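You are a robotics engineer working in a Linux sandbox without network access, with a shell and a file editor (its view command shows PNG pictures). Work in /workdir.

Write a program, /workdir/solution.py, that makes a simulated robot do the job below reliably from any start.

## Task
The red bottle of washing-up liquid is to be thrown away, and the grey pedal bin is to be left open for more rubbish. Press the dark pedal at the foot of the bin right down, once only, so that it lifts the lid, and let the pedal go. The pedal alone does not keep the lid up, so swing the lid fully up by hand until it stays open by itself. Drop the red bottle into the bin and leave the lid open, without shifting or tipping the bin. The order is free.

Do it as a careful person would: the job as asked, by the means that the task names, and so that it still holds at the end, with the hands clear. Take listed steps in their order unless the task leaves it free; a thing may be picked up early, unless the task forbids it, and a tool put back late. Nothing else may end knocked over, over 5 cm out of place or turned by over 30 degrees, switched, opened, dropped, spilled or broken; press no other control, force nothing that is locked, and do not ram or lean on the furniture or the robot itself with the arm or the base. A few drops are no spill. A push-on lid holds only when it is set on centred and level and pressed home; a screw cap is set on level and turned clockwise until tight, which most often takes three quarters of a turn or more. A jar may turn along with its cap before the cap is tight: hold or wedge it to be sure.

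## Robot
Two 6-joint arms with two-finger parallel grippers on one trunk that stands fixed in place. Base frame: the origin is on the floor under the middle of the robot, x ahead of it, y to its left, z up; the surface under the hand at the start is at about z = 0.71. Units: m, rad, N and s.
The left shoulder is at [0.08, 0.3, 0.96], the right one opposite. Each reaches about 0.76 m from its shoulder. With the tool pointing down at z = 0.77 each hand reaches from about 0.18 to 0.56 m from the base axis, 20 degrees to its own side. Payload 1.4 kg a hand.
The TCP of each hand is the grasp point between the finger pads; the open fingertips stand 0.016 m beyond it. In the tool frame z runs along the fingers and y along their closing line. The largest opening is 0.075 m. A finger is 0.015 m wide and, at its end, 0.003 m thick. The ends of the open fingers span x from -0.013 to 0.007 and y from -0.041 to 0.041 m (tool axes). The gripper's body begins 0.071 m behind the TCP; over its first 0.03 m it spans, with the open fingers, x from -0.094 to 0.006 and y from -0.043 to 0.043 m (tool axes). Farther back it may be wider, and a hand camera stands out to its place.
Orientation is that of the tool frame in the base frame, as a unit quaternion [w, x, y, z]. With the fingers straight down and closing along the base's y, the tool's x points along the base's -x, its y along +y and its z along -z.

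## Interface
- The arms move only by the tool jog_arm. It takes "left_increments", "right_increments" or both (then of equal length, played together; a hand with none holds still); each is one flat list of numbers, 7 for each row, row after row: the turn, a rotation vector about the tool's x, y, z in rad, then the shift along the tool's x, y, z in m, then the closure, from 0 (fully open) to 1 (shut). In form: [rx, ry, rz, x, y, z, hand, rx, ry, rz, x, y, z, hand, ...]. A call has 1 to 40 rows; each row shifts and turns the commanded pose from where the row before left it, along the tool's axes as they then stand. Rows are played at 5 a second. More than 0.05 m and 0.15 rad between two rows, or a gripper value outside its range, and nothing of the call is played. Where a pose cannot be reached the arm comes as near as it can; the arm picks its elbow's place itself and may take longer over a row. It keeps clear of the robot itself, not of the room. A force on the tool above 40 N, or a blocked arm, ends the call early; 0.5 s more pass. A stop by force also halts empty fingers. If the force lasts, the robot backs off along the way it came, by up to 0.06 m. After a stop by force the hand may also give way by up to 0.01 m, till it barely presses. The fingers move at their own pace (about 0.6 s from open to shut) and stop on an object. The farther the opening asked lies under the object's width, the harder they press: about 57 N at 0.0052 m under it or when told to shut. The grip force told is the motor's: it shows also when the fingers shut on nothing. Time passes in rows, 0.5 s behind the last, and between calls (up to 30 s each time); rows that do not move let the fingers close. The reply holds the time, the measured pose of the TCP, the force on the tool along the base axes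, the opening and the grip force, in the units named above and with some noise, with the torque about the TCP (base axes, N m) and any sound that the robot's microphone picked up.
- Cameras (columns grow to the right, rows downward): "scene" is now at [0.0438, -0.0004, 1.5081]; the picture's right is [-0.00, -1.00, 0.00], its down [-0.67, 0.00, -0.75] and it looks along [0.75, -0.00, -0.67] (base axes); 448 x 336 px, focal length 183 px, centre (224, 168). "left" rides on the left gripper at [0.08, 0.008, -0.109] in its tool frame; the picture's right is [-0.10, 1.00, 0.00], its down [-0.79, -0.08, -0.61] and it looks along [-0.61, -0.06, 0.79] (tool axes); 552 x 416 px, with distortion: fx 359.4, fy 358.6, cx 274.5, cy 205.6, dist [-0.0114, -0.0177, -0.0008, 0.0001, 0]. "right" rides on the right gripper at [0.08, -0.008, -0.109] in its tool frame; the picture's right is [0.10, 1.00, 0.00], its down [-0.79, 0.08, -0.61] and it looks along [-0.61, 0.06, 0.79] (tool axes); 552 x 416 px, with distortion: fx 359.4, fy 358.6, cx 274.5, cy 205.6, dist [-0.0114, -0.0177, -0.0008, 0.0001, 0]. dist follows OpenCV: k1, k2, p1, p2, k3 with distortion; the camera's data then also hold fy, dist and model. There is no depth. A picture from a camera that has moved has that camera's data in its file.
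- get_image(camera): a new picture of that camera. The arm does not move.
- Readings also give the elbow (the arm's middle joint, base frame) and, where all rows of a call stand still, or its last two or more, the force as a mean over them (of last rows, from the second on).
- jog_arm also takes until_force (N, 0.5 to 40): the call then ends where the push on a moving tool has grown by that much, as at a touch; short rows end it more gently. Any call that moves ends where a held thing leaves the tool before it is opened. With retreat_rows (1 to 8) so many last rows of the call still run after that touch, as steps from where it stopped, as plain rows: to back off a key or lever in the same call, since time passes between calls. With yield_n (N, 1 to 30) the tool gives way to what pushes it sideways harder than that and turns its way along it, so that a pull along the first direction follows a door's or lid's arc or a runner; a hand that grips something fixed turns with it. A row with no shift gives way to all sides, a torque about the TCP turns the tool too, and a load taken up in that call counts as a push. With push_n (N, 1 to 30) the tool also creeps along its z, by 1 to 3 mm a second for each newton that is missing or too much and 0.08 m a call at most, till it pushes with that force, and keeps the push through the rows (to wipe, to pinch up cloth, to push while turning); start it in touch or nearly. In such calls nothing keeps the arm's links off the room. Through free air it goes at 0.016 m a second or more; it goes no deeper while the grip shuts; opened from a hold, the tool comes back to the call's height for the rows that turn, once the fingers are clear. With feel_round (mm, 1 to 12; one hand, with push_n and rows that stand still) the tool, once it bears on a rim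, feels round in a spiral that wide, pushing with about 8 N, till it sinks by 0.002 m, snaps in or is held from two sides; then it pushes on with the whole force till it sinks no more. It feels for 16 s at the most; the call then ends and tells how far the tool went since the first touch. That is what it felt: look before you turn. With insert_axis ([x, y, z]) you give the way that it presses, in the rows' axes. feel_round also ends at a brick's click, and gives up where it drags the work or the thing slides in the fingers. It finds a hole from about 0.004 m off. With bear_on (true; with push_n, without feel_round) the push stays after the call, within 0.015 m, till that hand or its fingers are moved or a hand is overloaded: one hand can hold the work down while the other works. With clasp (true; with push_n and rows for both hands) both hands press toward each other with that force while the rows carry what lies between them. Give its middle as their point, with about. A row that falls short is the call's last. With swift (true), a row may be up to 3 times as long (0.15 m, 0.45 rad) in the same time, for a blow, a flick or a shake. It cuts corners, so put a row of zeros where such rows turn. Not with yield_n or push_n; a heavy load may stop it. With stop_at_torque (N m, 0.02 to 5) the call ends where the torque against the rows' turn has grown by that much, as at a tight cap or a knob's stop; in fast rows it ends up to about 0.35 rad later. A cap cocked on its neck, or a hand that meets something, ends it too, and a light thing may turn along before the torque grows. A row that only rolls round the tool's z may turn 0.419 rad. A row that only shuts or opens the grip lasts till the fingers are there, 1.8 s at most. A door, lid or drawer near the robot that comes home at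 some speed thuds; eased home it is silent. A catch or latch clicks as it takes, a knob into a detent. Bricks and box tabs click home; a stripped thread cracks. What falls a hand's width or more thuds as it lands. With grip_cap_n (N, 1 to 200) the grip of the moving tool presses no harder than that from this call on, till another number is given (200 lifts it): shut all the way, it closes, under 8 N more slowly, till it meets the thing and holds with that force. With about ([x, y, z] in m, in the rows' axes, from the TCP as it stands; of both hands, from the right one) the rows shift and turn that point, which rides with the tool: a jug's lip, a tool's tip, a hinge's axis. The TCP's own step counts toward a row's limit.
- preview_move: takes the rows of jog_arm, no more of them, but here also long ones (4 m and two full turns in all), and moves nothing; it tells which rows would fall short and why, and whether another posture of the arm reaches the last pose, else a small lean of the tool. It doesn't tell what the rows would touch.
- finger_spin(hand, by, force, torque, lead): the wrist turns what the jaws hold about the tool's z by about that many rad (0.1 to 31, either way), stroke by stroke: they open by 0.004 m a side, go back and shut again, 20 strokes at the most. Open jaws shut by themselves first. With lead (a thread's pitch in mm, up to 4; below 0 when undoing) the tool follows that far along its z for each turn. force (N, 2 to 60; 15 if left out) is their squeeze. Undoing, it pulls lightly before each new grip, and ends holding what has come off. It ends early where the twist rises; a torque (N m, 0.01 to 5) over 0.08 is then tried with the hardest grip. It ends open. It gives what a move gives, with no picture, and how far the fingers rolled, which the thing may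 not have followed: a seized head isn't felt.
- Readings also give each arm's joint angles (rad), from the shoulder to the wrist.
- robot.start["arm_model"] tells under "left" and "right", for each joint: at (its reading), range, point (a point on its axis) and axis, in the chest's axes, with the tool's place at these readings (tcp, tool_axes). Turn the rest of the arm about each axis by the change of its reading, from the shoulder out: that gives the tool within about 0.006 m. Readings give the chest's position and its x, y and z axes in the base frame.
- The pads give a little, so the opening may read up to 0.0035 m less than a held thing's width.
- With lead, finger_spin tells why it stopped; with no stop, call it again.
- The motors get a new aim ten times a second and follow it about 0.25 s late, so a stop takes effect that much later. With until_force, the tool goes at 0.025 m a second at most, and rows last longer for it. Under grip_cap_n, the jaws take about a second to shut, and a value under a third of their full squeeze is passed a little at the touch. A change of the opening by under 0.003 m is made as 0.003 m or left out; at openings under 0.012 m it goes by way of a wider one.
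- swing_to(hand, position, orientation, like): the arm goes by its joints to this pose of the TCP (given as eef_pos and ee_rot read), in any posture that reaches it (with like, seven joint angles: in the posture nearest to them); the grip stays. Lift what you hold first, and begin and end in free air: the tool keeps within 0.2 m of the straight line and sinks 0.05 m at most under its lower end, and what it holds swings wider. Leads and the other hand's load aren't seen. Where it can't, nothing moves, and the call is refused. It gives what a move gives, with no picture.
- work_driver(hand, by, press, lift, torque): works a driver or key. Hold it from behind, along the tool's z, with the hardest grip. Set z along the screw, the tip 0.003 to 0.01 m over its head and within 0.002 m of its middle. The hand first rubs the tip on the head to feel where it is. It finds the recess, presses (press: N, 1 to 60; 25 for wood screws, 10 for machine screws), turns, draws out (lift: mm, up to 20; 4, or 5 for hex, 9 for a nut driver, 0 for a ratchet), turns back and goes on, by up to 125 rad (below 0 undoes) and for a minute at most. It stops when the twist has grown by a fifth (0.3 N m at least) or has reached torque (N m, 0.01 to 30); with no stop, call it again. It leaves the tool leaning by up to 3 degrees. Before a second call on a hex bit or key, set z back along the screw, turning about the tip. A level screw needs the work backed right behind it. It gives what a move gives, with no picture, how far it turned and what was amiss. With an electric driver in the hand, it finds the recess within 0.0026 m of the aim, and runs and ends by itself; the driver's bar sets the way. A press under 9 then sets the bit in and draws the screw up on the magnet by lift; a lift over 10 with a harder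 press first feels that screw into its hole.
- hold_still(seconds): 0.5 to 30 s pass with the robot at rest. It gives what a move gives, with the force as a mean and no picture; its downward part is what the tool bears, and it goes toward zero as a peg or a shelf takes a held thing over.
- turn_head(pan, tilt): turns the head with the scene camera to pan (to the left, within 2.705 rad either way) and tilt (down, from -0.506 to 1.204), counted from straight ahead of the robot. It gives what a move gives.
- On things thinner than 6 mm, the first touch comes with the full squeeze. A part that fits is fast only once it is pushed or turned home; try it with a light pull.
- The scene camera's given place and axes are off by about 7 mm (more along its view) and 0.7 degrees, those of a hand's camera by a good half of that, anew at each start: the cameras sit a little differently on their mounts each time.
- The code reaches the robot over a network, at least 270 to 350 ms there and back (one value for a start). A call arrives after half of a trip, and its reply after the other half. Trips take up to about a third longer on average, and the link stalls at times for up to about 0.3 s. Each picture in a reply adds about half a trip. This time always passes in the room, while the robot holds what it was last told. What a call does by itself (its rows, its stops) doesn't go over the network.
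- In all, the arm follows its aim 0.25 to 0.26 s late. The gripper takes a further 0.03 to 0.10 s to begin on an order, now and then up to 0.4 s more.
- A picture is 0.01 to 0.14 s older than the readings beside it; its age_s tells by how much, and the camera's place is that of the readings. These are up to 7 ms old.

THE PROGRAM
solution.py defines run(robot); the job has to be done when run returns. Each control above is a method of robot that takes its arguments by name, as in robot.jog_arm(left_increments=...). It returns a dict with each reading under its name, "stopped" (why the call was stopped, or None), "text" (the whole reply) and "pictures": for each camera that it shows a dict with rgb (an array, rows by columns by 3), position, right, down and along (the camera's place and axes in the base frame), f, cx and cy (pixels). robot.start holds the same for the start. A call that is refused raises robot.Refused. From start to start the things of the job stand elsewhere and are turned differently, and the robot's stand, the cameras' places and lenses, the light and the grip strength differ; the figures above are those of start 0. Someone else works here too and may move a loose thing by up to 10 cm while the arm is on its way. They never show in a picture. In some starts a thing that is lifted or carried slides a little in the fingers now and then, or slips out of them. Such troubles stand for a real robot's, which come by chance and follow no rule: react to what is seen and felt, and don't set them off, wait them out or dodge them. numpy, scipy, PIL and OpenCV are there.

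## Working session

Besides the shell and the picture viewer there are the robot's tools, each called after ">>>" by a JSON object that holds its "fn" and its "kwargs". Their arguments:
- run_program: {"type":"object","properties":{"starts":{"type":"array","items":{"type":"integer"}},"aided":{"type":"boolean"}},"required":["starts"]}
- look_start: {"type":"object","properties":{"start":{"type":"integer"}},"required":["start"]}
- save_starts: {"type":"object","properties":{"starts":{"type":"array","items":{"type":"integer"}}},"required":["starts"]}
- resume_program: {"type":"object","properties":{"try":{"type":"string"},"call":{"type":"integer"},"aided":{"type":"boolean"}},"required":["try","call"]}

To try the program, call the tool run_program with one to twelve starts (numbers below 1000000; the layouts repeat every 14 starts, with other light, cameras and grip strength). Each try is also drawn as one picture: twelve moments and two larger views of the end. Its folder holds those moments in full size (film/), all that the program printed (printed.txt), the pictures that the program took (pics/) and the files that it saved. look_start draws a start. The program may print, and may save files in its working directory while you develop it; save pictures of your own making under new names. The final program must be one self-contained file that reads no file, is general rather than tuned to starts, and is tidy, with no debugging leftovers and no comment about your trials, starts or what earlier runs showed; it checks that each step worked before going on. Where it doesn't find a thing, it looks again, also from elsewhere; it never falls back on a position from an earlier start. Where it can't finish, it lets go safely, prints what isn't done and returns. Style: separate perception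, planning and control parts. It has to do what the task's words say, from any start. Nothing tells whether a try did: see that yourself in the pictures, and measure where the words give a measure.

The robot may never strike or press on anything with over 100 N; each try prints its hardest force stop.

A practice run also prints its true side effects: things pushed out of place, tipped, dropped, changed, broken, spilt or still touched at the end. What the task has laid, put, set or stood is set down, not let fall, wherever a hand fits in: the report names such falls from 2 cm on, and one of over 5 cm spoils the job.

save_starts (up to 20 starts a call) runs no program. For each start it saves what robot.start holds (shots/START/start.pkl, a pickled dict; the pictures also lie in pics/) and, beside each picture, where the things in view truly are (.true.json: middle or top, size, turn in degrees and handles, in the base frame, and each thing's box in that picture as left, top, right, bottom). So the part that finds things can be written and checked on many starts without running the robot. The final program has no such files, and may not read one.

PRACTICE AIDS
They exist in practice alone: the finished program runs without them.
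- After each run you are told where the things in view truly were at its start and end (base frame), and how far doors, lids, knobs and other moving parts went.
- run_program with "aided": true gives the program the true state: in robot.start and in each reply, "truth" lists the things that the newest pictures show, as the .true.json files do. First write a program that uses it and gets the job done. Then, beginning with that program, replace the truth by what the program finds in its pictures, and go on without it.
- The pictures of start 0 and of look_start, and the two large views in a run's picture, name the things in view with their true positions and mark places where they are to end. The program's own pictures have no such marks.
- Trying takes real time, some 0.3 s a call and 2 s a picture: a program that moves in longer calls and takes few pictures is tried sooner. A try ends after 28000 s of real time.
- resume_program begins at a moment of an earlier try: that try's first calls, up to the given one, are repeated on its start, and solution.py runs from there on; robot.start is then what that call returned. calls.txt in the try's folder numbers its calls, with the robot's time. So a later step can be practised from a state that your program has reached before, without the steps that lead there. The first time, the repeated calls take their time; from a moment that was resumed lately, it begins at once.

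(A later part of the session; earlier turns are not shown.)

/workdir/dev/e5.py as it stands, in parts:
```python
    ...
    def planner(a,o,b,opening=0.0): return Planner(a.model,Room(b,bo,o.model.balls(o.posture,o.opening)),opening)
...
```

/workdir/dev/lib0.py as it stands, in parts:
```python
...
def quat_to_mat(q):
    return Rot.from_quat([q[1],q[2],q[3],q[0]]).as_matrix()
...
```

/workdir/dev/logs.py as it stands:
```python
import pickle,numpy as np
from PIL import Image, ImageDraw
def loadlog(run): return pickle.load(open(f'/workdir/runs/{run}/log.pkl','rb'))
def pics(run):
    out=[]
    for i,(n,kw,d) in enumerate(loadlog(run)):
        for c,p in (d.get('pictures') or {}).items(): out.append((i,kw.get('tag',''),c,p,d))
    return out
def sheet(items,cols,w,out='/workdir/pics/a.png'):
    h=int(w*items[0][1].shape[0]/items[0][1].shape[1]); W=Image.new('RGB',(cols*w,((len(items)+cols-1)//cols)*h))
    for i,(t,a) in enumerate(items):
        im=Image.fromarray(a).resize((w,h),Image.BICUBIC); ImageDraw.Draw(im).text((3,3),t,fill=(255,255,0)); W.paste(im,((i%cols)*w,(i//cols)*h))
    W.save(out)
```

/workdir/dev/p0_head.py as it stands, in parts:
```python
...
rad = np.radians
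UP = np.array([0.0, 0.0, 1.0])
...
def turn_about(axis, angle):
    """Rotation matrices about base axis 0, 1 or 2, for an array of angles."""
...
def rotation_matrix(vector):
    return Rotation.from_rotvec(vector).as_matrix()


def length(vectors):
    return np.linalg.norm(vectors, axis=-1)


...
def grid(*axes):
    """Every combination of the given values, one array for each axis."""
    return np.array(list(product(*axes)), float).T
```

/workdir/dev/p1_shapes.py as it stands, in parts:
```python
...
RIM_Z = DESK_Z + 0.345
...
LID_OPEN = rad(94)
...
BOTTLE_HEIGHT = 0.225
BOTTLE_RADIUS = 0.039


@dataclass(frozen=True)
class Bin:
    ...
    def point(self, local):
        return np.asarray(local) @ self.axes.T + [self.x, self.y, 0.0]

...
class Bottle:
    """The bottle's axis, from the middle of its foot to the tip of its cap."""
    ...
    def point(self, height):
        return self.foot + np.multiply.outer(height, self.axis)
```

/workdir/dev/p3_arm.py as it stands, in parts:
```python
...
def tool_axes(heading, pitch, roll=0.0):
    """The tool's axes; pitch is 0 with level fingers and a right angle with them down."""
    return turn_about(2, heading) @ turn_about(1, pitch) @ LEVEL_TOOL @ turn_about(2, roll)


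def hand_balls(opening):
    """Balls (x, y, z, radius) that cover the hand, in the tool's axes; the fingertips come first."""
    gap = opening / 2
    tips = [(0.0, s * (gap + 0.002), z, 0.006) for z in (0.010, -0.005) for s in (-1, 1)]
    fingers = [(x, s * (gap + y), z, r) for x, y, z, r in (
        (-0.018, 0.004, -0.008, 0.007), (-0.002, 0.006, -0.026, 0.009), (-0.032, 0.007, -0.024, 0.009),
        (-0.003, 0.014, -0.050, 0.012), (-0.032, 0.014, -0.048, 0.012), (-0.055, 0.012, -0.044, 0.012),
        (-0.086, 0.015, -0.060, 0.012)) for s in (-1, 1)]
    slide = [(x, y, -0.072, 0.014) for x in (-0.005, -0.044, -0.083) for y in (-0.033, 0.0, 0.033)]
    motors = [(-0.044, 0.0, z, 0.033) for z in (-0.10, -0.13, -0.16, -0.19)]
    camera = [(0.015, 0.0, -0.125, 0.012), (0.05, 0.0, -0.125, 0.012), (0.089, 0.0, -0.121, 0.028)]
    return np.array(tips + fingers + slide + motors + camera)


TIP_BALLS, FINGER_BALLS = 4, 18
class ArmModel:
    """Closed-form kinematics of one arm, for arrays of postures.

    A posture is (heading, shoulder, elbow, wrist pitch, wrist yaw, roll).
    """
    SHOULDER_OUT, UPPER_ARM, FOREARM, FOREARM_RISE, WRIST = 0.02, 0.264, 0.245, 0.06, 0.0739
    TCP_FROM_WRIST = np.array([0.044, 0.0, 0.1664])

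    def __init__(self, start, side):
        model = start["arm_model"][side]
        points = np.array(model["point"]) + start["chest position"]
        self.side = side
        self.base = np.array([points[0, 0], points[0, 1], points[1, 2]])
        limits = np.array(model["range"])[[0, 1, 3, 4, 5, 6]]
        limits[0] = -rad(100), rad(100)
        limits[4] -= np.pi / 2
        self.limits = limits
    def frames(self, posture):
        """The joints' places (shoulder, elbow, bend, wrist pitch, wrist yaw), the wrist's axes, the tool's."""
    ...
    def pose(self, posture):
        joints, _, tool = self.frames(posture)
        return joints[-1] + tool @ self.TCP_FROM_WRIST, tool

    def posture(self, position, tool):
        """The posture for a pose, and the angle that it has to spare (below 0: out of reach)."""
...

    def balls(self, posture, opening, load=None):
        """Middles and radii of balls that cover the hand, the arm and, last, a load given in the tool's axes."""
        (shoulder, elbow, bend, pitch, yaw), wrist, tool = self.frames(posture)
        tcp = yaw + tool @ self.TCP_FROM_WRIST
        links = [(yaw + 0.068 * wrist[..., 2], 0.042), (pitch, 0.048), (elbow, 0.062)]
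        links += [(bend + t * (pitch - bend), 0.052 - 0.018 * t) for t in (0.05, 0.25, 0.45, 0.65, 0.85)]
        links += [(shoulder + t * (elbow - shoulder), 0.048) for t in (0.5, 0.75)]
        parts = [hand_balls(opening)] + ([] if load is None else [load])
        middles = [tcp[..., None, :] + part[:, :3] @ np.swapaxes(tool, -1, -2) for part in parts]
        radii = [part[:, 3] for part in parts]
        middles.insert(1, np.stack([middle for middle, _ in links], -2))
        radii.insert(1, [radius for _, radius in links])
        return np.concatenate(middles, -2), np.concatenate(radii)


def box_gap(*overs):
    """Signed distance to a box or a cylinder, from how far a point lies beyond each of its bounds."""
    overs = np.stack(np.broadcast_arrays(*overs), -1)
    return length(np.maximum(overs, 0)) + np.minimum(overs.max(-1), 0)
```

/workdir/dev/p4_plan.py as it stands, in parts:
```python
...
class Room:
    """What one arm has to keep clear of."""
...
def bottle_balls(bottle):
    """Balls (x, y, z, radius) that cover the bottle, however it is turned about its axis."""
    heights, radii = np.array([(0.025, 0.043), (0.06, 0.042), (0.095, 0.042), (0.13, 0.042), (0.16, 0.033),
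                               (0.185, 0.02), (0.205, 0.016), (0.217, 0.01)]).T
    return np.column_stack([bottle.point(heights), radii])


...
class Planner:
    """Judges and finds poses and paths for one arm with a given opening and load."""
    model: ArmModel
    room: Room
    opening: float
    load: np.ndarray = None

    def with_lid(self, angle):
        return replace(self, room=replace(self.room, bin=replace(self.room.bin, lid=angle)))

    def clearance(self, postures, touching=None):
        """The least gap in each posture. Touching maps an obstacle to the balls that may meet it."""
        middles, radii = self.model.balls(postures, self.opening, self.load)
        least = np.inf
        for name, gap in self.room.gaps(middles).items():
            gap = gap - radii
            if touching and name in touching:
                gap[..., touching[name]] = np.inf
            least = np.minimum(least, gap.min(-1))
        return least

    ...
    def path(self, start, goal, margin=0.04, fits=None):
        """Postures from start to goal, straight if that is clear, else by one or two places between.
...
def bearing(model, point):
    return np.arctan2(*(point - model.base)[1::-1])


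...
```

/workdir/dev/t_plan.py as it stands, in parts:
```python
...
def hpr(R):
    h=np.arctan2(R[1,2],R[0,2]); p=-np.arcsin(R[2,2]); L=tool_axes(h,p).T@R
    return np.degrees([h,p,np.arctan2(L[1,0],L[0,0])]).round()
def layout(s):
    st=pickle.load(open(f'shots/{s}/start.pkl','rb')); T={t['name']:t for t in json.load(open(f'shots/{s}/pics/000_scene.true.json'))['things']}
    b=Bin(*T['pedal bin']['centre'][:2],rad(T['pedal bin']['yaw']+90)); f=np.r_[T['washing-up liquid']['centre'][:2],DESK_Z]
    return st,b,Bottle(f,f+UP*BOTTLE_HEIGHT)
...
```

View /workdir/pics/a.png

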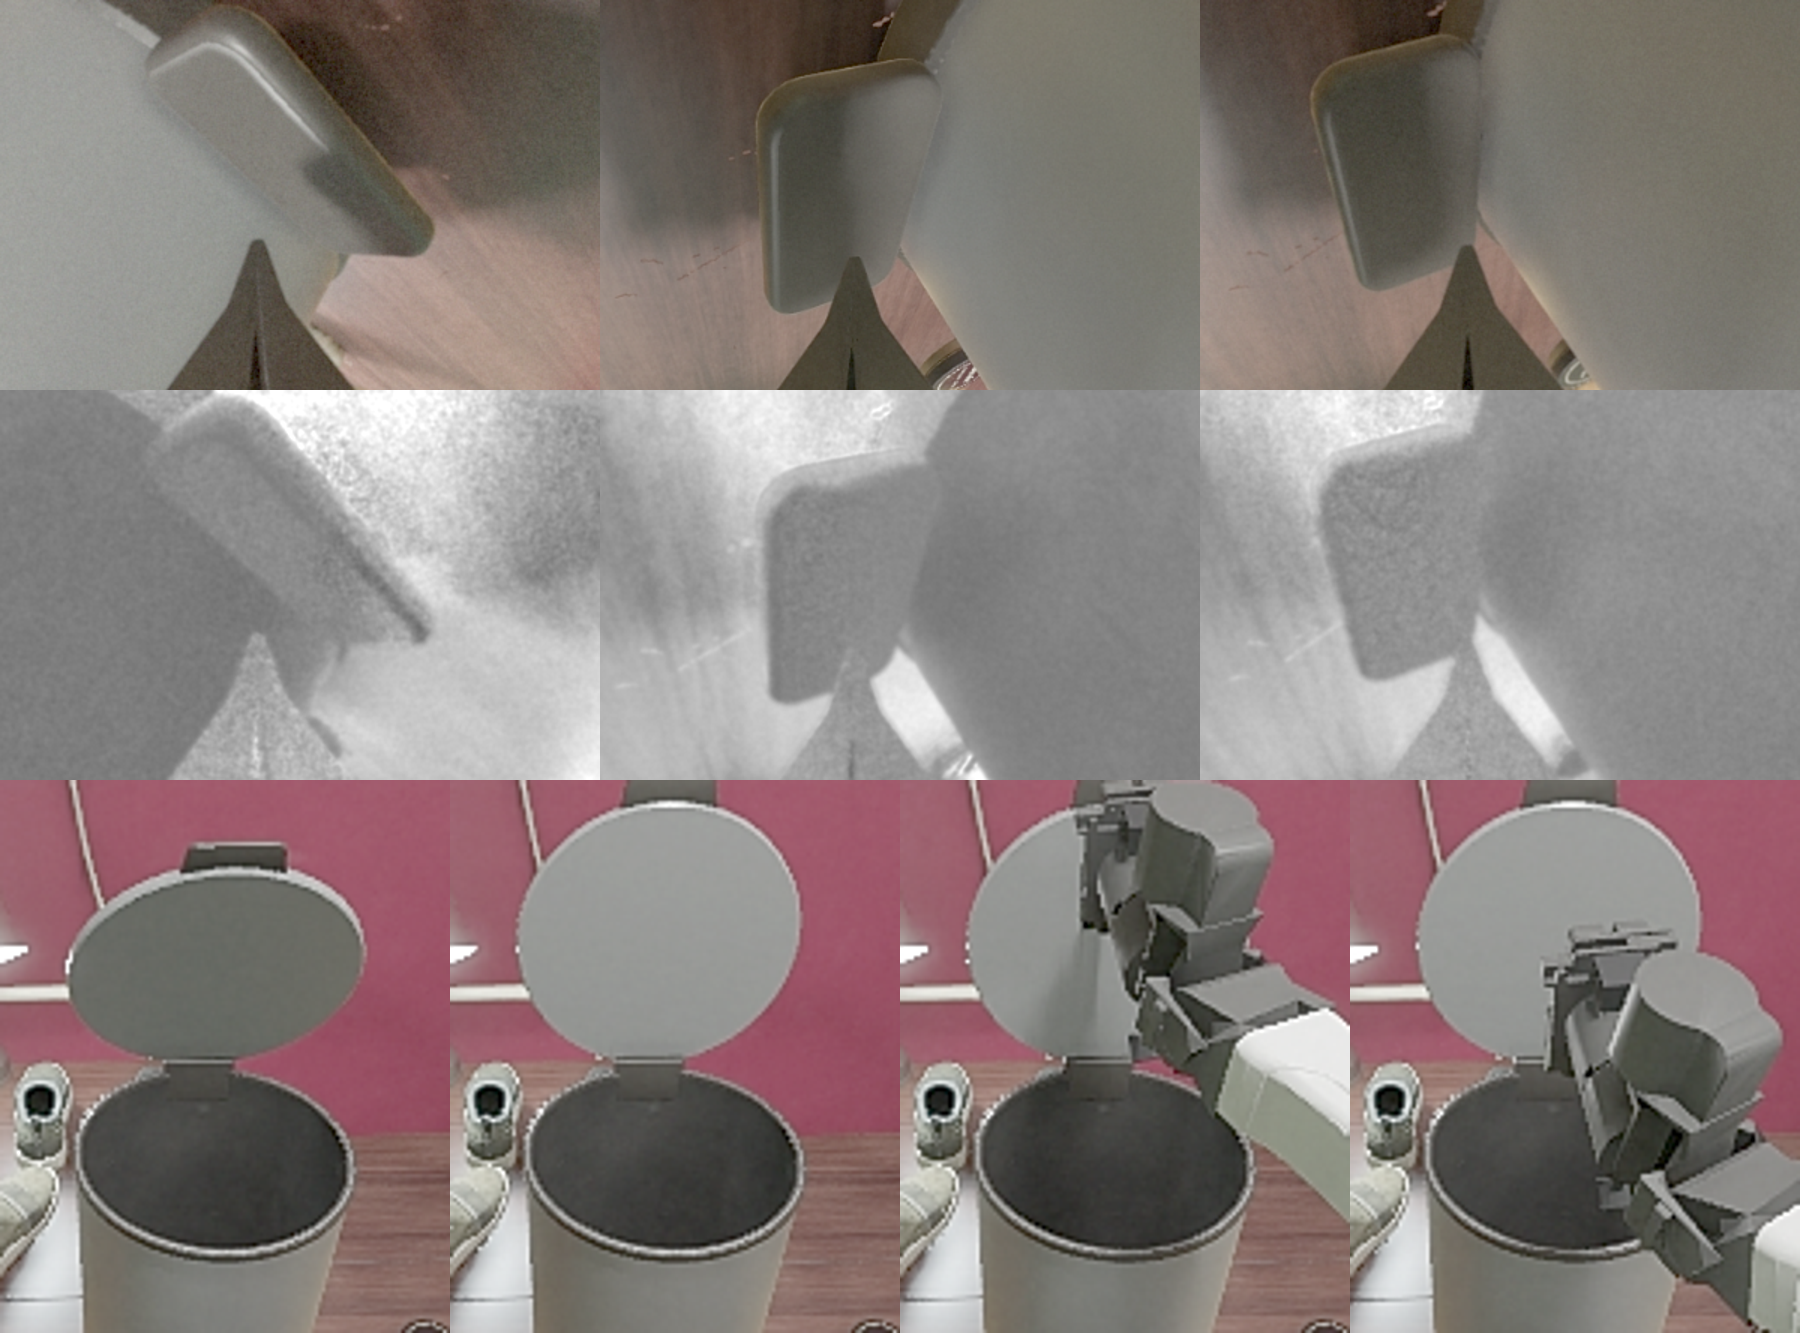

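```bash
cd /workdir; python3 - <<'E'
import sys; sys.path.insert(0,'dev')
from t_plan import *
from logs import *
for run in('006_start3','006_start4'):
    log=loadlog(run); st=log[0][2]; side='right'
    m=ArmModel(st,side); p=np.array(st[side+'_eef_pos']); R=quat_to_mat(st[side+'_ee_rot']); D=[]
    for n,kw,d in log[1:]:
        if n=='jog_arm' and side+'_increments' in kw:
            for r in np.reshape(kw[side+'_increments'],(-1,7)): p=p+R@r[3:6]; R=R@rotation_matrix(r[:3])
            D.append(m.posture(np.array(d[side+'_eef_pos']),quat_to_mat(d[side+'_ee_rot']))[0]-m.posture(p,R)[0])
    D=np.array(D); print(np.percentile(D,[10,50,90],axis=0)*1000)
E
python3 - <<'E'
s=open('/workdir/dev/p3_arm.py').read()
s=s.replace('''    TCP_FROM_WRIST = np.array([0.044, 0.0, 0.1664])
''','''    TCP_FROM_WRIST = np.array([0.044, 0.0, 0.1664])
    STIFFNESS = np.array([80.0, 80.0, 80.0, 10.0, 10.0, 10.0])      # N m / rad
''')
old=s[s.index('    def balls(self'):s.index('def box_gap')]
new='''    def give(self, posture, force, point):
        """How far the soft joints turn under a force on this point of the tool."""
        position, tool = self.pose(posture[..., None, :] + 1e-4 * np.eye(7, 6))
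        work = (position + tool @ point) @ force
        return (work[..., :6] - work[..., 6:]) / 1e-4 / self.STIFFNESS

    def balls(self, posture, opening, hanging=None):
        """Middles and radii of balls that cover the hand, the arm and, last, what hangs from the hand.

        Those of a hanging thing are given from the TCP, in level axes with x ahead of the hand.
        """
        (shoulder, elbow, bend, pitch, yaw), wrist, tool = self.frames(posture)
        tcp = (yaw + tool @ self.TCP_FROM_WRIST)[..., None, :]
        links = [(yaw + 0.068 * wrist[..., 2], 0.042), (pitch, 0.048), (elbow, 0.062)]
        links += [(bend + t * (pitch - bend), 0.052 - 0.018 * t) for t in (0.05, 0.25, 0.45, 0.65, 0.85)]
        links += [(shoulder + t * (elbow - shoulder), 0.048) for t in (0.5, 0.75)]
        hand = hand_balls(opening)
        middles = [tcp + hand[:, :3] @ np.swapaxes(tool, -1, -2), np.stack([middle for middle, _ in links], -2)]
        radii = [hand[:, 3], [radius for _, radius in links]]
        if hanging is not None:
            middles.append(tcp + hanging[:, :3] @ turn_about(2, -heading_of(tool)))
            radii.append(hanging[:, 3])
        return np.concatenate(middles, -2), np.concatenate(radii)


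'''
s=s.replace(old,new)
s=s.replace('''def hand_balls(opening):''','''def heading_of(tool):
    """The heading of a tool whose closing line is about level."""
    return np.arctan2(-tool[..., 0, 1], tool[..., 1, 1])


def hand_balls(opening):''')
open('/workdir/dev/p3_arm.py','w').write(s)
s=open('/workdir/dev/p4_plan.py').read()
s=s.replace("    load: np.ndarray = None","    hanging: np.ndarray = None").replace("self.opening, self.load)","self.opening, self.hanging)")
s+='''GRIP_POINT = np.array([-0.003, 0.0, -0.004])        # where the collar is to lie, in the tool's axes
STAND_OFF = 0.10
LEAN_IN_GRIP = rad(20)                              # the bottle leans so far before it swivels in the fingers


def hanging_balls():
    """Balls that cover the held bottle, whether it hangs plumb or leans ahead."""
    axes = turn_about(1, np.array([0.0, -LEAN_IN_GRIP])) @ UP
    return np.vstack([bottle_balls(Bottle(-COLLAR_MIDDLE * axis, 0.02 * axis))[:6] for axis in axes])


def plan_grip(planner):
    """The tool's axes for taking the bottle by its collar, with the closing line level, and their merit."""
    bottle = planner.room.bottle
    collar = bottle.point(COLLAR_MIDDLE)
    swing, pitch = grid(rad(np.arange(-60, 61, 5)), rad(np.arange(0, 61, 5)))
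    tools = tool_axes(bearing(planner.model, collar) + swing, pitch)
    grips = collar - tools @ GRIP_POINT
    touching = {"bottle": slice(0, FINGER_BALLS)}
    merit = np.min([planner.merit(grips + offset, tools, touching)
                    for offset in (-STAND_OFF * tools[..., 2], 0.0, 0.08 * UP)], 0)
    best = np.argmax(np.minimum(merit, 0.035) - 0.01 * np.abs(pitch - rad(10)) - 0.015 * np.abs(swing))
    return tools[best], merit[best]


CARRY_Z = RIM_Z + COLLAR_MIDDLE + 0.04


def plan_drop(planner, source):
    """Three poses that bring the held bottle from over its source into the bin: beside, over and in it."""
    bin_, model = planner.room.bin, planner.model
    middle = bin_.point([0.0, 0.0, CARRY_Z])
    heading = bearing(model, middle)
    ahead = turn_about(2, heading)[:, 0]

    short, pitch = grid(np.arange(0.02, 0.061, 0.005), rad(np.arange(-25, 11, 2.5)))
    places, tools = middle - short[:, None] * ahead, tool_axes(heading, pitch)
    spare = model.posture(places, tools)[1]
    best = np.argmax(np.minimum(spare, 0.3) - 4 * short + 0.1 * pitch)
    over, carry_pitch = (places[best], tools[best]), pitch[best]
    if spare[best] < 0.05:
        return None

    away, round_ = grid(np.arange(0.22, 0.33, 0.02), rad(np.arange(-180, 180, 5)))
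    places = middle + away[:, None] * turn_about(2, round_)[..., 0]
    tools = tool_axes(bearing(model, places), carry_pitch)
    below = np.min([planner.merit(places - drop * UP, tools) for drop in (0.0, 0.1)], 0)
    best = np.argmax(np.minimum(below, 0.045) - 0.1 * length((places - source)[:, :2]))
    beside = places[best], tools[best]
    if below[best] < 0.02:
        return None

    short, pitch, sink = grid(np.arange(0.01, 0.051, 0.01), carry_pitch + rad(np.arange(0, 21, 5)),
                              np.arange(0.0, 0.2, 0.01))
    places, tools = middle - short[:, None] * ahead - sink[:, None] * UP, tool_axes(heading, pitch)
    merit = replace(planner, hanging=planner.hanging[:6]).merit(places, tools)
    best = np.argmax(np.minimum(merit, 0.028) + 0.05 * sink - 0.03 * short)
    return beside, over, (places[best], tools[best])


'''
s=s.replace('''    return np.arctan2(*(point - model.base)[1::-1])''','''    away = point - model.base
    return np.arctan2(away[..., 1], away[..., 0])''')
open('/workdir/dev/p4_plan.py','w').write(s)
s=open('/workdir/dev/p1_shapes.py').read()
s=s.replace("BOTTLE_RADIUS = 0.039\n","BOTTLE_RADIUS = 0.039\nCOLLAR_MIDDLE = 0.204                               # over the bottle's foot\n")
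open('/workdir/dev/p1_shapes.py','w').write(s)
E
cat > dev/t_plan2.py <<'E'
from t_plan import *
for s in range(14):
    st,b,bo=layout(s); b=replace(b,lid=LID_OPEN)
    M=ArmModel(st,'left'); far=(np.array([[0,0,5.]]),np.array([0.]))
    P=Planner(M,Room(b,bo,far),0.075); R,m=plan_grip(P)
    P=Planner(M,Room(b,None,far),0.03,hanging_balls()); d=plan_drop(P,bo.tip)
    print(s,'grip',hpr(R),round(m,3),*[(p.round(2).tolist(),hpr(T).tolist(),round(float(M.posture(p,T)[1]),2),round(float(P.clearance(M.posture(p,T)[0])),3)) for p,T in d])
E
cd dev; python3 t_plan2.py
```

```text
[[ -4.775 -18.505   0.114 -24.596  -7.81   -8.265]
 [  1.774   1.069   5.401 -11.119  -3.701   1.355]
 [  4.803  10.326  27.6     0.226  10.066   4.599]]
[[ -4.107 -15.325  -7.062 -15.457  -7.439  -7.34 ]
 [  4.015  -5.472   0.794  -6.304  -3.024   4.618]
 [  6.963  12.897  19.126   8.085   9.412   6.456]]Traceback (most recent call last):
  File "/workdir/dev/t_plan2.py", line 1, in <module>
    from t_plan import *
  File "/workdir/dev/t_plan.py", line 2, in <module>
    exec(''.join(open(f'dev/{f}.py').read() for f in('p0_head','p1_shapes','p3_arm','p4_plan')))
         ~~~~~~~^^^^^^^^^^^^^^^^^^^^^^^^^^^^^^^^^^^^^^^^^^^^^^^^^^^^^^^^^^^^^^^^^^^^^^^^^^^^^^^
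  File "/workdir/dev/t_plan.py", line 2, in <genexpr>
    exec(''.join(open(f'dev/{f}.py').read() for f in('p0_head','p1_shapes','p3_arm','p4_plan')))
                 ~~~~^^^^^^^^^^^^^^^
FileNotFoundError: [Errno 2] No such file or directory: 'dev/p0_head.py'
```

```bash
cd /workdir; python3 dev/t_plan2.py
```

```text
0 grip [-16.  20.  -0.] 0.038 ([0.53, 0.16, 1.3], [-17.0, -5.0, -0.0], 1.05, 0.098) ([0.53, -0.09, 1.3], [-39.0, -5.0, -0.0], 0.3, 0.053) ([0.52, -0.07, 1.12], [-39.0, 15.0, -0.0], 0.95, 0.028)
1 grip [-10.  25.   0.] 0.038 ([0.47, 0.21, 1.3], [-13.0, -5.0, 0.0], 1.25, 0.145) ([0.53, -0.09, 1.3], [-39.0, -5.0, 0.0], 0.31, 0.053) ([0.52, -0.07, 1.12], [-39.0, 15.0, -0.0], 0.95, 0.028)
2 grip [-32.  20.  -0.] 0.038 ([0.43, 0.1, 1.3], [-28.0, -5.0, 0.0], 1.25, 0.081) ([0.49, -0.14, 1.3], [-46.0, -5.0, 0.0], 0.34, 0.056) ([0.47, -0.12, 1.12], [-46.0, 15.0, 0.0], 0.95, 0.028)
3 grip [-8. 20.  0.] 0.038 ([0.71, 0.19, 1.3], [-9.0, -18.0, -0.0], 0.31, 0.135) ([0.59, -0.09, 1.3], [-37.0, -18.0, -0.0], 0.35, 0.044) ([0.57, -0.08, 1.18], [-37.0, 3.0, 0.0], 0.73, 0.029)
4 grip [-20.  20.  -0.] 0.038 ([0.46, 0.14, 1.3], [-21.0, -5.0, -0.0], 1.23, 0.082) ([0.53, -0.09, 1.3], [-39.0, -5.0, -0.0], 0.3, 0.053) ([0.52, -0.07, 1.12], [-39.0, 15.0, -0.0], 0.95, 0.028)
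5 grip [-34.  15.   0.] 0.033 ([0.51, 0.14, 1.3], [-20.0, -5.0, 0.0], 1.09, 0.075) ([0.53, -0.09, 1.3], [-39.0, -5.0, -0.0], 0.3, 0.053) ([0.52, -0.07, 1.12], [-39.0, 15.0, 0.0], 0.95, 0.028)
6 grip [-29.  15.  -0.] 0.036 ([0.68, 0.03, 1.3], [-24.0, -25.0, -0.0], 0.34, 0.072) ([0.57, -0.15, 1.3], [-41.0, -25.0, 0.0], 0.3, 0.053) ([0.58, -0.16, 1.21], [-41.0, -5.0, 0.0], 0.22, 0.03)
7 grip [-17.  20.  -0.] 0.038 ([0.5, 0.16, 1.3], [-18.0, -5.0, -0.0], 1.12, 0.093) ([0.53, -0.09, 1.3], [-39.0, -5.0, -0.0], 0.3, 0.053) ([0.52, -0.07, 1.12], [-39.0, 15.0, -0.0], 0.95, 0.028)
8 grip [-14.  20.  -0.] 0.038 ([0.53, 0.18, 1.3], [-15.0, -5.0, -0.0], 1.08, 0.117) ([0.53, -0.09, 1.3], [-39.0, -5.0, -0.0], 0.3, 0.053) ([0.52, -0.07, 1.12], [-39.0, 15.0, 0.0], 0.95, 0.028)
9 grip [-13.  25.  -0.] 0.038 ([0.44, 0.2, 1.3], [-15.0, -5.0, 0.0], 1.17, 0.138) ([0.53, -0.09, 1.3], [-39.0, -5.0, 0.0], 0.31, 0.053) ([0.52, -0.07, 1.12], [-39.0, 15.0, 0.0], 0.95, 0.028)
10 grip [-12.  20.   0.] 0.036 ([0.47, 0.21, 1.3], [-13.0, -5.0, 0.0], 1.25, 0.145) ([0.53, -0.09, 1.3], [-39.0, -5.0, -0.0], 0.31, 0.053) ([0.52, -0.07, 1.12], [-39.0, 15.0, 0.0], 0.95, 0.028)
11 grip [-14.  20.   0.] 0.038 ([0.52, 0.18, 1.3], [-14.0, -5.0, -0.0], 1.11, 0.117) ([0.52, -0.08, 1.3], [-39.0, -5.0, 0.0], 0.42, 0.049) ([0.51, -0.07, 1.12], [-39.0, 15.0, -0.0], 1.02, 0.028)
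12 grip [-9. 20. -0.] 0.038 ([0.52, 0.22, 1.3], [-10.0, -5.0, 0.0], 1.12, 0.157) ([0.53, -0.09, 1.3], [-39.0, -5.0, -0.0], 0.3, 0.053) ([0.52, -0.07, 1.12], [-39.0, 15.0, 0.0], 0.95, 0.028)
13 grip [-8. 25.  0.] 0.037 ([0.44, 0.2, 1.3], [-15.0, -5.0, -0.0], 1.17, 0.138) ([0.53, -0.09, 1.3], [-39.0, -5.0, -0.0], 0.31, 0.053) ([0.52, -0.07, 1.12], [-39.0, 15.0, 0.0], 0.95, 0.028)
```

```bash
cd /workdir; ls dev runs; cat dev/mk.sh; cat dev/p0_head.py dev/p1_shapes.py dev/p3_arm.py
```

```text
dev:
dbg.py
e1.py
e2.py
e3.py
e4.py
e5.py
lib0.py
logs.py
mk.sh
p0_head.py
p1_shapes.py
p3_arm.py
p4_plan.py
p5_ctl.py
sheet.py
t_plan.py
t_plan2.py
t_stiff.py
vis.py

runs:
002_start0
003_start0
004_start0
005_start0
006_start3
006_start4
#!/bin/bash
cd /workdir/dev; cat p[0-5]*.py dbg.py $1 > ../solution.py; python3 -m py_compile ../solution.py
"""Throw the red bottle into the pedal bin and leave the lid open.

One hand holds the pedal down while the other swings the lid fully up. Then the
bottle is taken by its neck, lowered into the bin and let go.

The file has four parts: the shapes of the things, perception (pictures to
places), planning (places to clear arm paths) and control (the steps of the job,
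each with its check). Units are m, rad, N and s, in the robot's base frame.
"""
from dataclasses import dataclass, replace
from itertools import product

import cv2
import numpy as np
from scipy import ndimage, optimize
from scipy.spatial import distance
from scipy.spatial.transform import Rotation, Slerp

rad = np.radians
UP = np.array([0.0, 0.0, 1.0])


class Unfinished(Exception):
    """A step of the job could not be done."""


def turn_about(axis, angle):
    """Rotation matrices about base axis 0, 1 or 2, for an array of angles."""
    angle = np.asarray(angle, float)
    i, j = (axis + 1) % 3, (axis + 2) % 3
    out = np.zeros(angle.shape + (3, 3))
    out[..., axis, axis] = 1.0
    out[..., i, i] = out[..., j, j] = np.cos(angle)
    out[..., j, i] = np.sin(angle)
    out[..., i, j] = -np.sin(angle)
    return out


def rotation_vector(matrix):
    return Rotation.from_matrix(matrix).as_rotvec()


def rotation_matrix(vector):
    return Rotation.from_rotvec(vector).as_matrix()


def length(vectors):
    return np.linalg.norm(vectors, axis=-1)


def unit(vectors):
    return vectors / length(vectors)[..., None]


def grid(*axes):
    """Every combination of the given values, one array for each axis."""
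    return np.array(list(product(*axes)), float).T


# ------------------------------------------------------------------ shapes

DESK_Z = 0.71

BIN_RADIUS = 0.125
RIM_Z = DESK_Z + 0.345
HINGE = np.array([0.125, 0.0, DESK_Z + 0.349])      # in the bin's axes
LID_RADIUS = 0.128
LID_THICKNESS = 0.032
LID_BY_PEDAL = rad(65)                              # as far as the pedal lifts the lid
LID_OPEN = rad(94)
PEDAL_MIDDLE = np.array([-0.15, 0.0, DESK_Z + 0.044])   # of its top, in the bin's axes
PEDAL_TRAVEL = 0.028

BOTTLE_HEIGHT = 0.225
BOTTLE_RADIUS = 0.039
COLLAR_MIDDLE = 0.204                               # over the bottle's foot


@dataclass(frozen=True)
class Bin:
    """The bin's place. Its own x runs from the pedal to the hinge."""
    x: float
    y: float
    yaw: float
    lid: float = 0.0

    @property
    def axes(self):
        return turn_about(2, self.yaw)

    @property
    def lid_axes(self):
        return self.axes @ turn_about(1, self.lid)

    def point(self, local):
        return np.asarray(local) @ self.axes.T + [self.x, self.y, 0.0]

    def lid_point(self, local):
        """A point given from the hinge, in the axes of the shut lid."""
        return np.asarray(local) @ self.lid_axes.T + self.point(HINGE)


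@dataclass(frozen=True)
class Bottle:
    """The bottle's axis, from the middle of its foot to the tip of its cap."""
    foot: np.ndarray
    tip: np.ndarray

    @property
    def axis(self):
        return unit(self.tip - self.foot)

    @property
    def upright(self):
        return self.axis[2] > 0.9

    def point(self, height):
        return self.foot + np.multiply.outer(height, self.axis)


# ---------------------------------------------------------------- planning

LEVEL_TOOL = np.array([[0.0, 0.0, 1.0], [0.0, 1.0, 0.0], [-1.0, 0.0, 0.0]])
FINGERTIP = np.array([0.0, 0.0, 0.016])             # in the tool's axes
FULL_OPENING = 0.075


def tool_axes(heading, pitch, roll=0.0):
    """The tool's axes; pitch is 0 with level fingers and a right angle with them down."""
    return turn_about(2, heading) @ turn_about(1, pitch) @ LEVEL_TOOL @ turn_about(2, roll)


def heading_of(tool):
    """The heading of a tool whose closing line is about level."""
    return np.arctan2(-tool[..., 0, 1], tool[..., 1, 1])


def hand_balls(opening):
    """Balls (x, y, z, radius) that cover the hand, in the tool's axes; the fingertips come first."""
    gap = opening / 2
    tips = [(0.0, s * (gap + 0.002), z, 0.006) for z in (0.010, -0.005) for s in (-1, 1)]
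    fingers = [(x, s * (gap + y), z, r) for x, y, z, r in (
        (-0.018, 0.004, -0.008, 0.007), (-0.002, 0.006, -0.026, 0.009), (-0.032, 0.007, -0.024, 0.009),
        (-0.003, 0.014, -0.050, 0.012), (-0.032, 0.014, -0.048, 0.012), (-0.055, 0.012, -0.044, 0.012),
        (-0.086, 0.015, -0.060, 0.012)) for s in (-1, 1)]
    slide = [(x, y, -0.072, 0.014) for x in (-0.005, -0.044, -0.083) for y in (-0.033, 0.0, 0.033)]
    motors = [(-0.044, 0.0, z, 0.033) for z in (-0.10, -0.13, -0.16, -0.19)]
    camera = [(0.015, 0.0, -0.125, 0.012), (0.05, 0.0, -0.125, 0.012), (0.089, 0.0, -0.121, 0.028)]
    return np.array(tips + fingers + slide + motors + camera)


TIP_BALLS, FINGER_BALLS = 4, 18


class ArmModel:
    """Closed-form kinematics of one arm, for arrays of postures.

    A posture is (heading, shoulder, elbow, wrist pitch, wrist yaw, roll).
    """
    SHOULDER_OUT, UPPER_ARM, FOREARM, FOREARM_RISE, WRIST = 0.02, 0.264, 0.245, 0.06, 0.0739
    TCP_FROM_WRIST = np.array([0.044, 0.0, 0.1664])
    STIFFNESS = np.array([80.0, 80.0, 80.0, 10.0, 10.0, 10.0])      # N m / rad

    def __init__(self, start, side):
        model = start["arm_model"][side]
        points = np.array(model["point"]) + start["chest position"]
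        self.side = side
        self.base = np.array([points[0, 0], points[0, 1], points[1, 2]])
        limits = np.array(model["range"])[[0, 1, 3, 4, 5, 6]]
        limits[0] = -rad(100), rad(100)
        limits[4] -= np.pi / 2
        self.limits = limits

    def frames(self, posture):
        """The joints' places (shoulder, elbow, bend, wrist pitch, wrist yaw), the wrist's axes, the tool's."""
        heading, shoulder, elbow, pitch, yaw, roll = np.moveaxis(posture, -1, 0)
        plane = turn_about(2, heading)
        upper, fore, wrist = (plane @ turn_about(1, a - np.pi / 2)
                              for a in (shoulder, shoulder + elbow, shoulder + elbow + pitch))
        steps = [self.base + self.SHOULDER_OUT * plane[..., 0], self.UPPER_ARM * upper[..., 0],
                 self.FOREARM_RISE * fore[..., 2], self.FOREARM * fore[..., 0], self.WRIST * wrist[..., 0]]
        tool = wrist @ turn_about(2, yaw) @ LEVEL_TOOL @ turn_about(2, roll)
        return np.cumsum(steps, axis=0), wrist, tool

    def pose(self, posture):
        joints, _, tool = self.frames(posture)
        return joints[-1] + tool @ self.TCP_FROM_WRIST, tool

    def posture(self, position, tool):
        """The posture for a pose, and the angle that it has to spare (below 0: out of reach)."""
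        wrist = position - tool @ self.TCP_FROM_WRIST - self.base
        heading = np.arctan2(wrist[..., 1], wrist[..., 0])
        local = turn_about(2, -heading) @ tool
        yaw = np.arcsin(np.clip(local[..., 1, 2], -1, 1))
        lean = np.pi / 2 + np.arctan2(-local[..., 2, 2], local[..., 0, 2])
        roll = np.arctan2(local[..., 1, 0], local[..., 1, 1])
        out = length(wrist[..., :2]) - self.SHOULDER_OUT - self.WRIST * np.sin(lean)
        high = wrist[..., 2] - self.WRIST * np.cos(lean)
        span, upper, fore = np.hypot(out, high), self.UPPER_ARM, np.hypot(self.FOREARM, self.FOREARM_RISE)
        bend = np.arccos(np.clip((span ** 2 - upper ** 2 - fore ** 2) / (2 * upper * fore), -1, 1))
        shoulder = np.arctan2(out, high) - np.arctan2(fore * np.sin(bend), upper + fore * np.cos(bend))
        elbow = bend + np.arctan2(self.FOREARM_RISE, self.FOREARM)
        posture = np.stack([heading, shoulder, elbow, lean - shoulder - elbow, yaw, roll], -1)
        spare = np.minimum(posture - self.limits[:, 0], self.limits[:, 1] - posture).min(-1)
        stretch = bend - 0.15 - 10 * np.maximum(span - upper - fore, 0)
        return posture, np.minimum(spare, stretch)

    def give(self, posture, force, point):
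        """How far the soft joints turn under a force on this point of the tool."""
        position, tool = self.pose(posture[..., None, :] + 1e-4 * np.eye(7, 6))
        work = (position + tool @ point) @ force
        return (work[..., :6] - work[..., 6:]) / 1e-4 / self.STIFFNESS

    def balls(self, posture, opening, hanging=None):
        """Middles and radii of balls that cover the hand, the arm and, last, what hangs from the hand.

        Those of a hanging thing are given from the TCP, in level axes with x ahead of the hand.
        """
        (shoulder, elbow, bend, pitch, yaw), wrist, tool = self.frames(posture)
        tcp = (yaw + tool @ self.TCP_FROM_WRIST)[..., None, :]
        links = [(yaw + 0.068 * wrist[..., 2], 0.042), (pitch, 0.048), (elbow, 0.062)]
        links += [(bend + t * (pitch - bend), 0.052 - 0.018 * t) for t in (0.05, 0.25, 0.45, 0.65, 0.85)]
        links += [(shoulder + t * (elbow - shoulder), 0.048) for t in (0.5, 0.75)]
        hand = hand_balls(opening)
        middles = [tcp + hand[:, :3] @ np.swapaxes(tool, -1, -2), np.stack([middle for middle, _ in links], -2)]
        radii = [hand[:, 3], [radius for _, radius in links]]
        if hanging is not None:
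            middles.append(tcp + hanging[:, :3] @ turn_about(2, -heading_of(tool)))
            radii.append(hanging[:, 3])
        return np.concatenate(middles, -2), np.concatenate(radii)


def box_gap(*overs):
    """Signed distance to a box or a cylinder, from how far a point lies beyond each of its bounds."""
    overs = np.stack(np.broadcast_arrays(*overs), -1)
    return length(np.maximum(overs, 0)) + np.minimum(overs.max(-1), 0)
```

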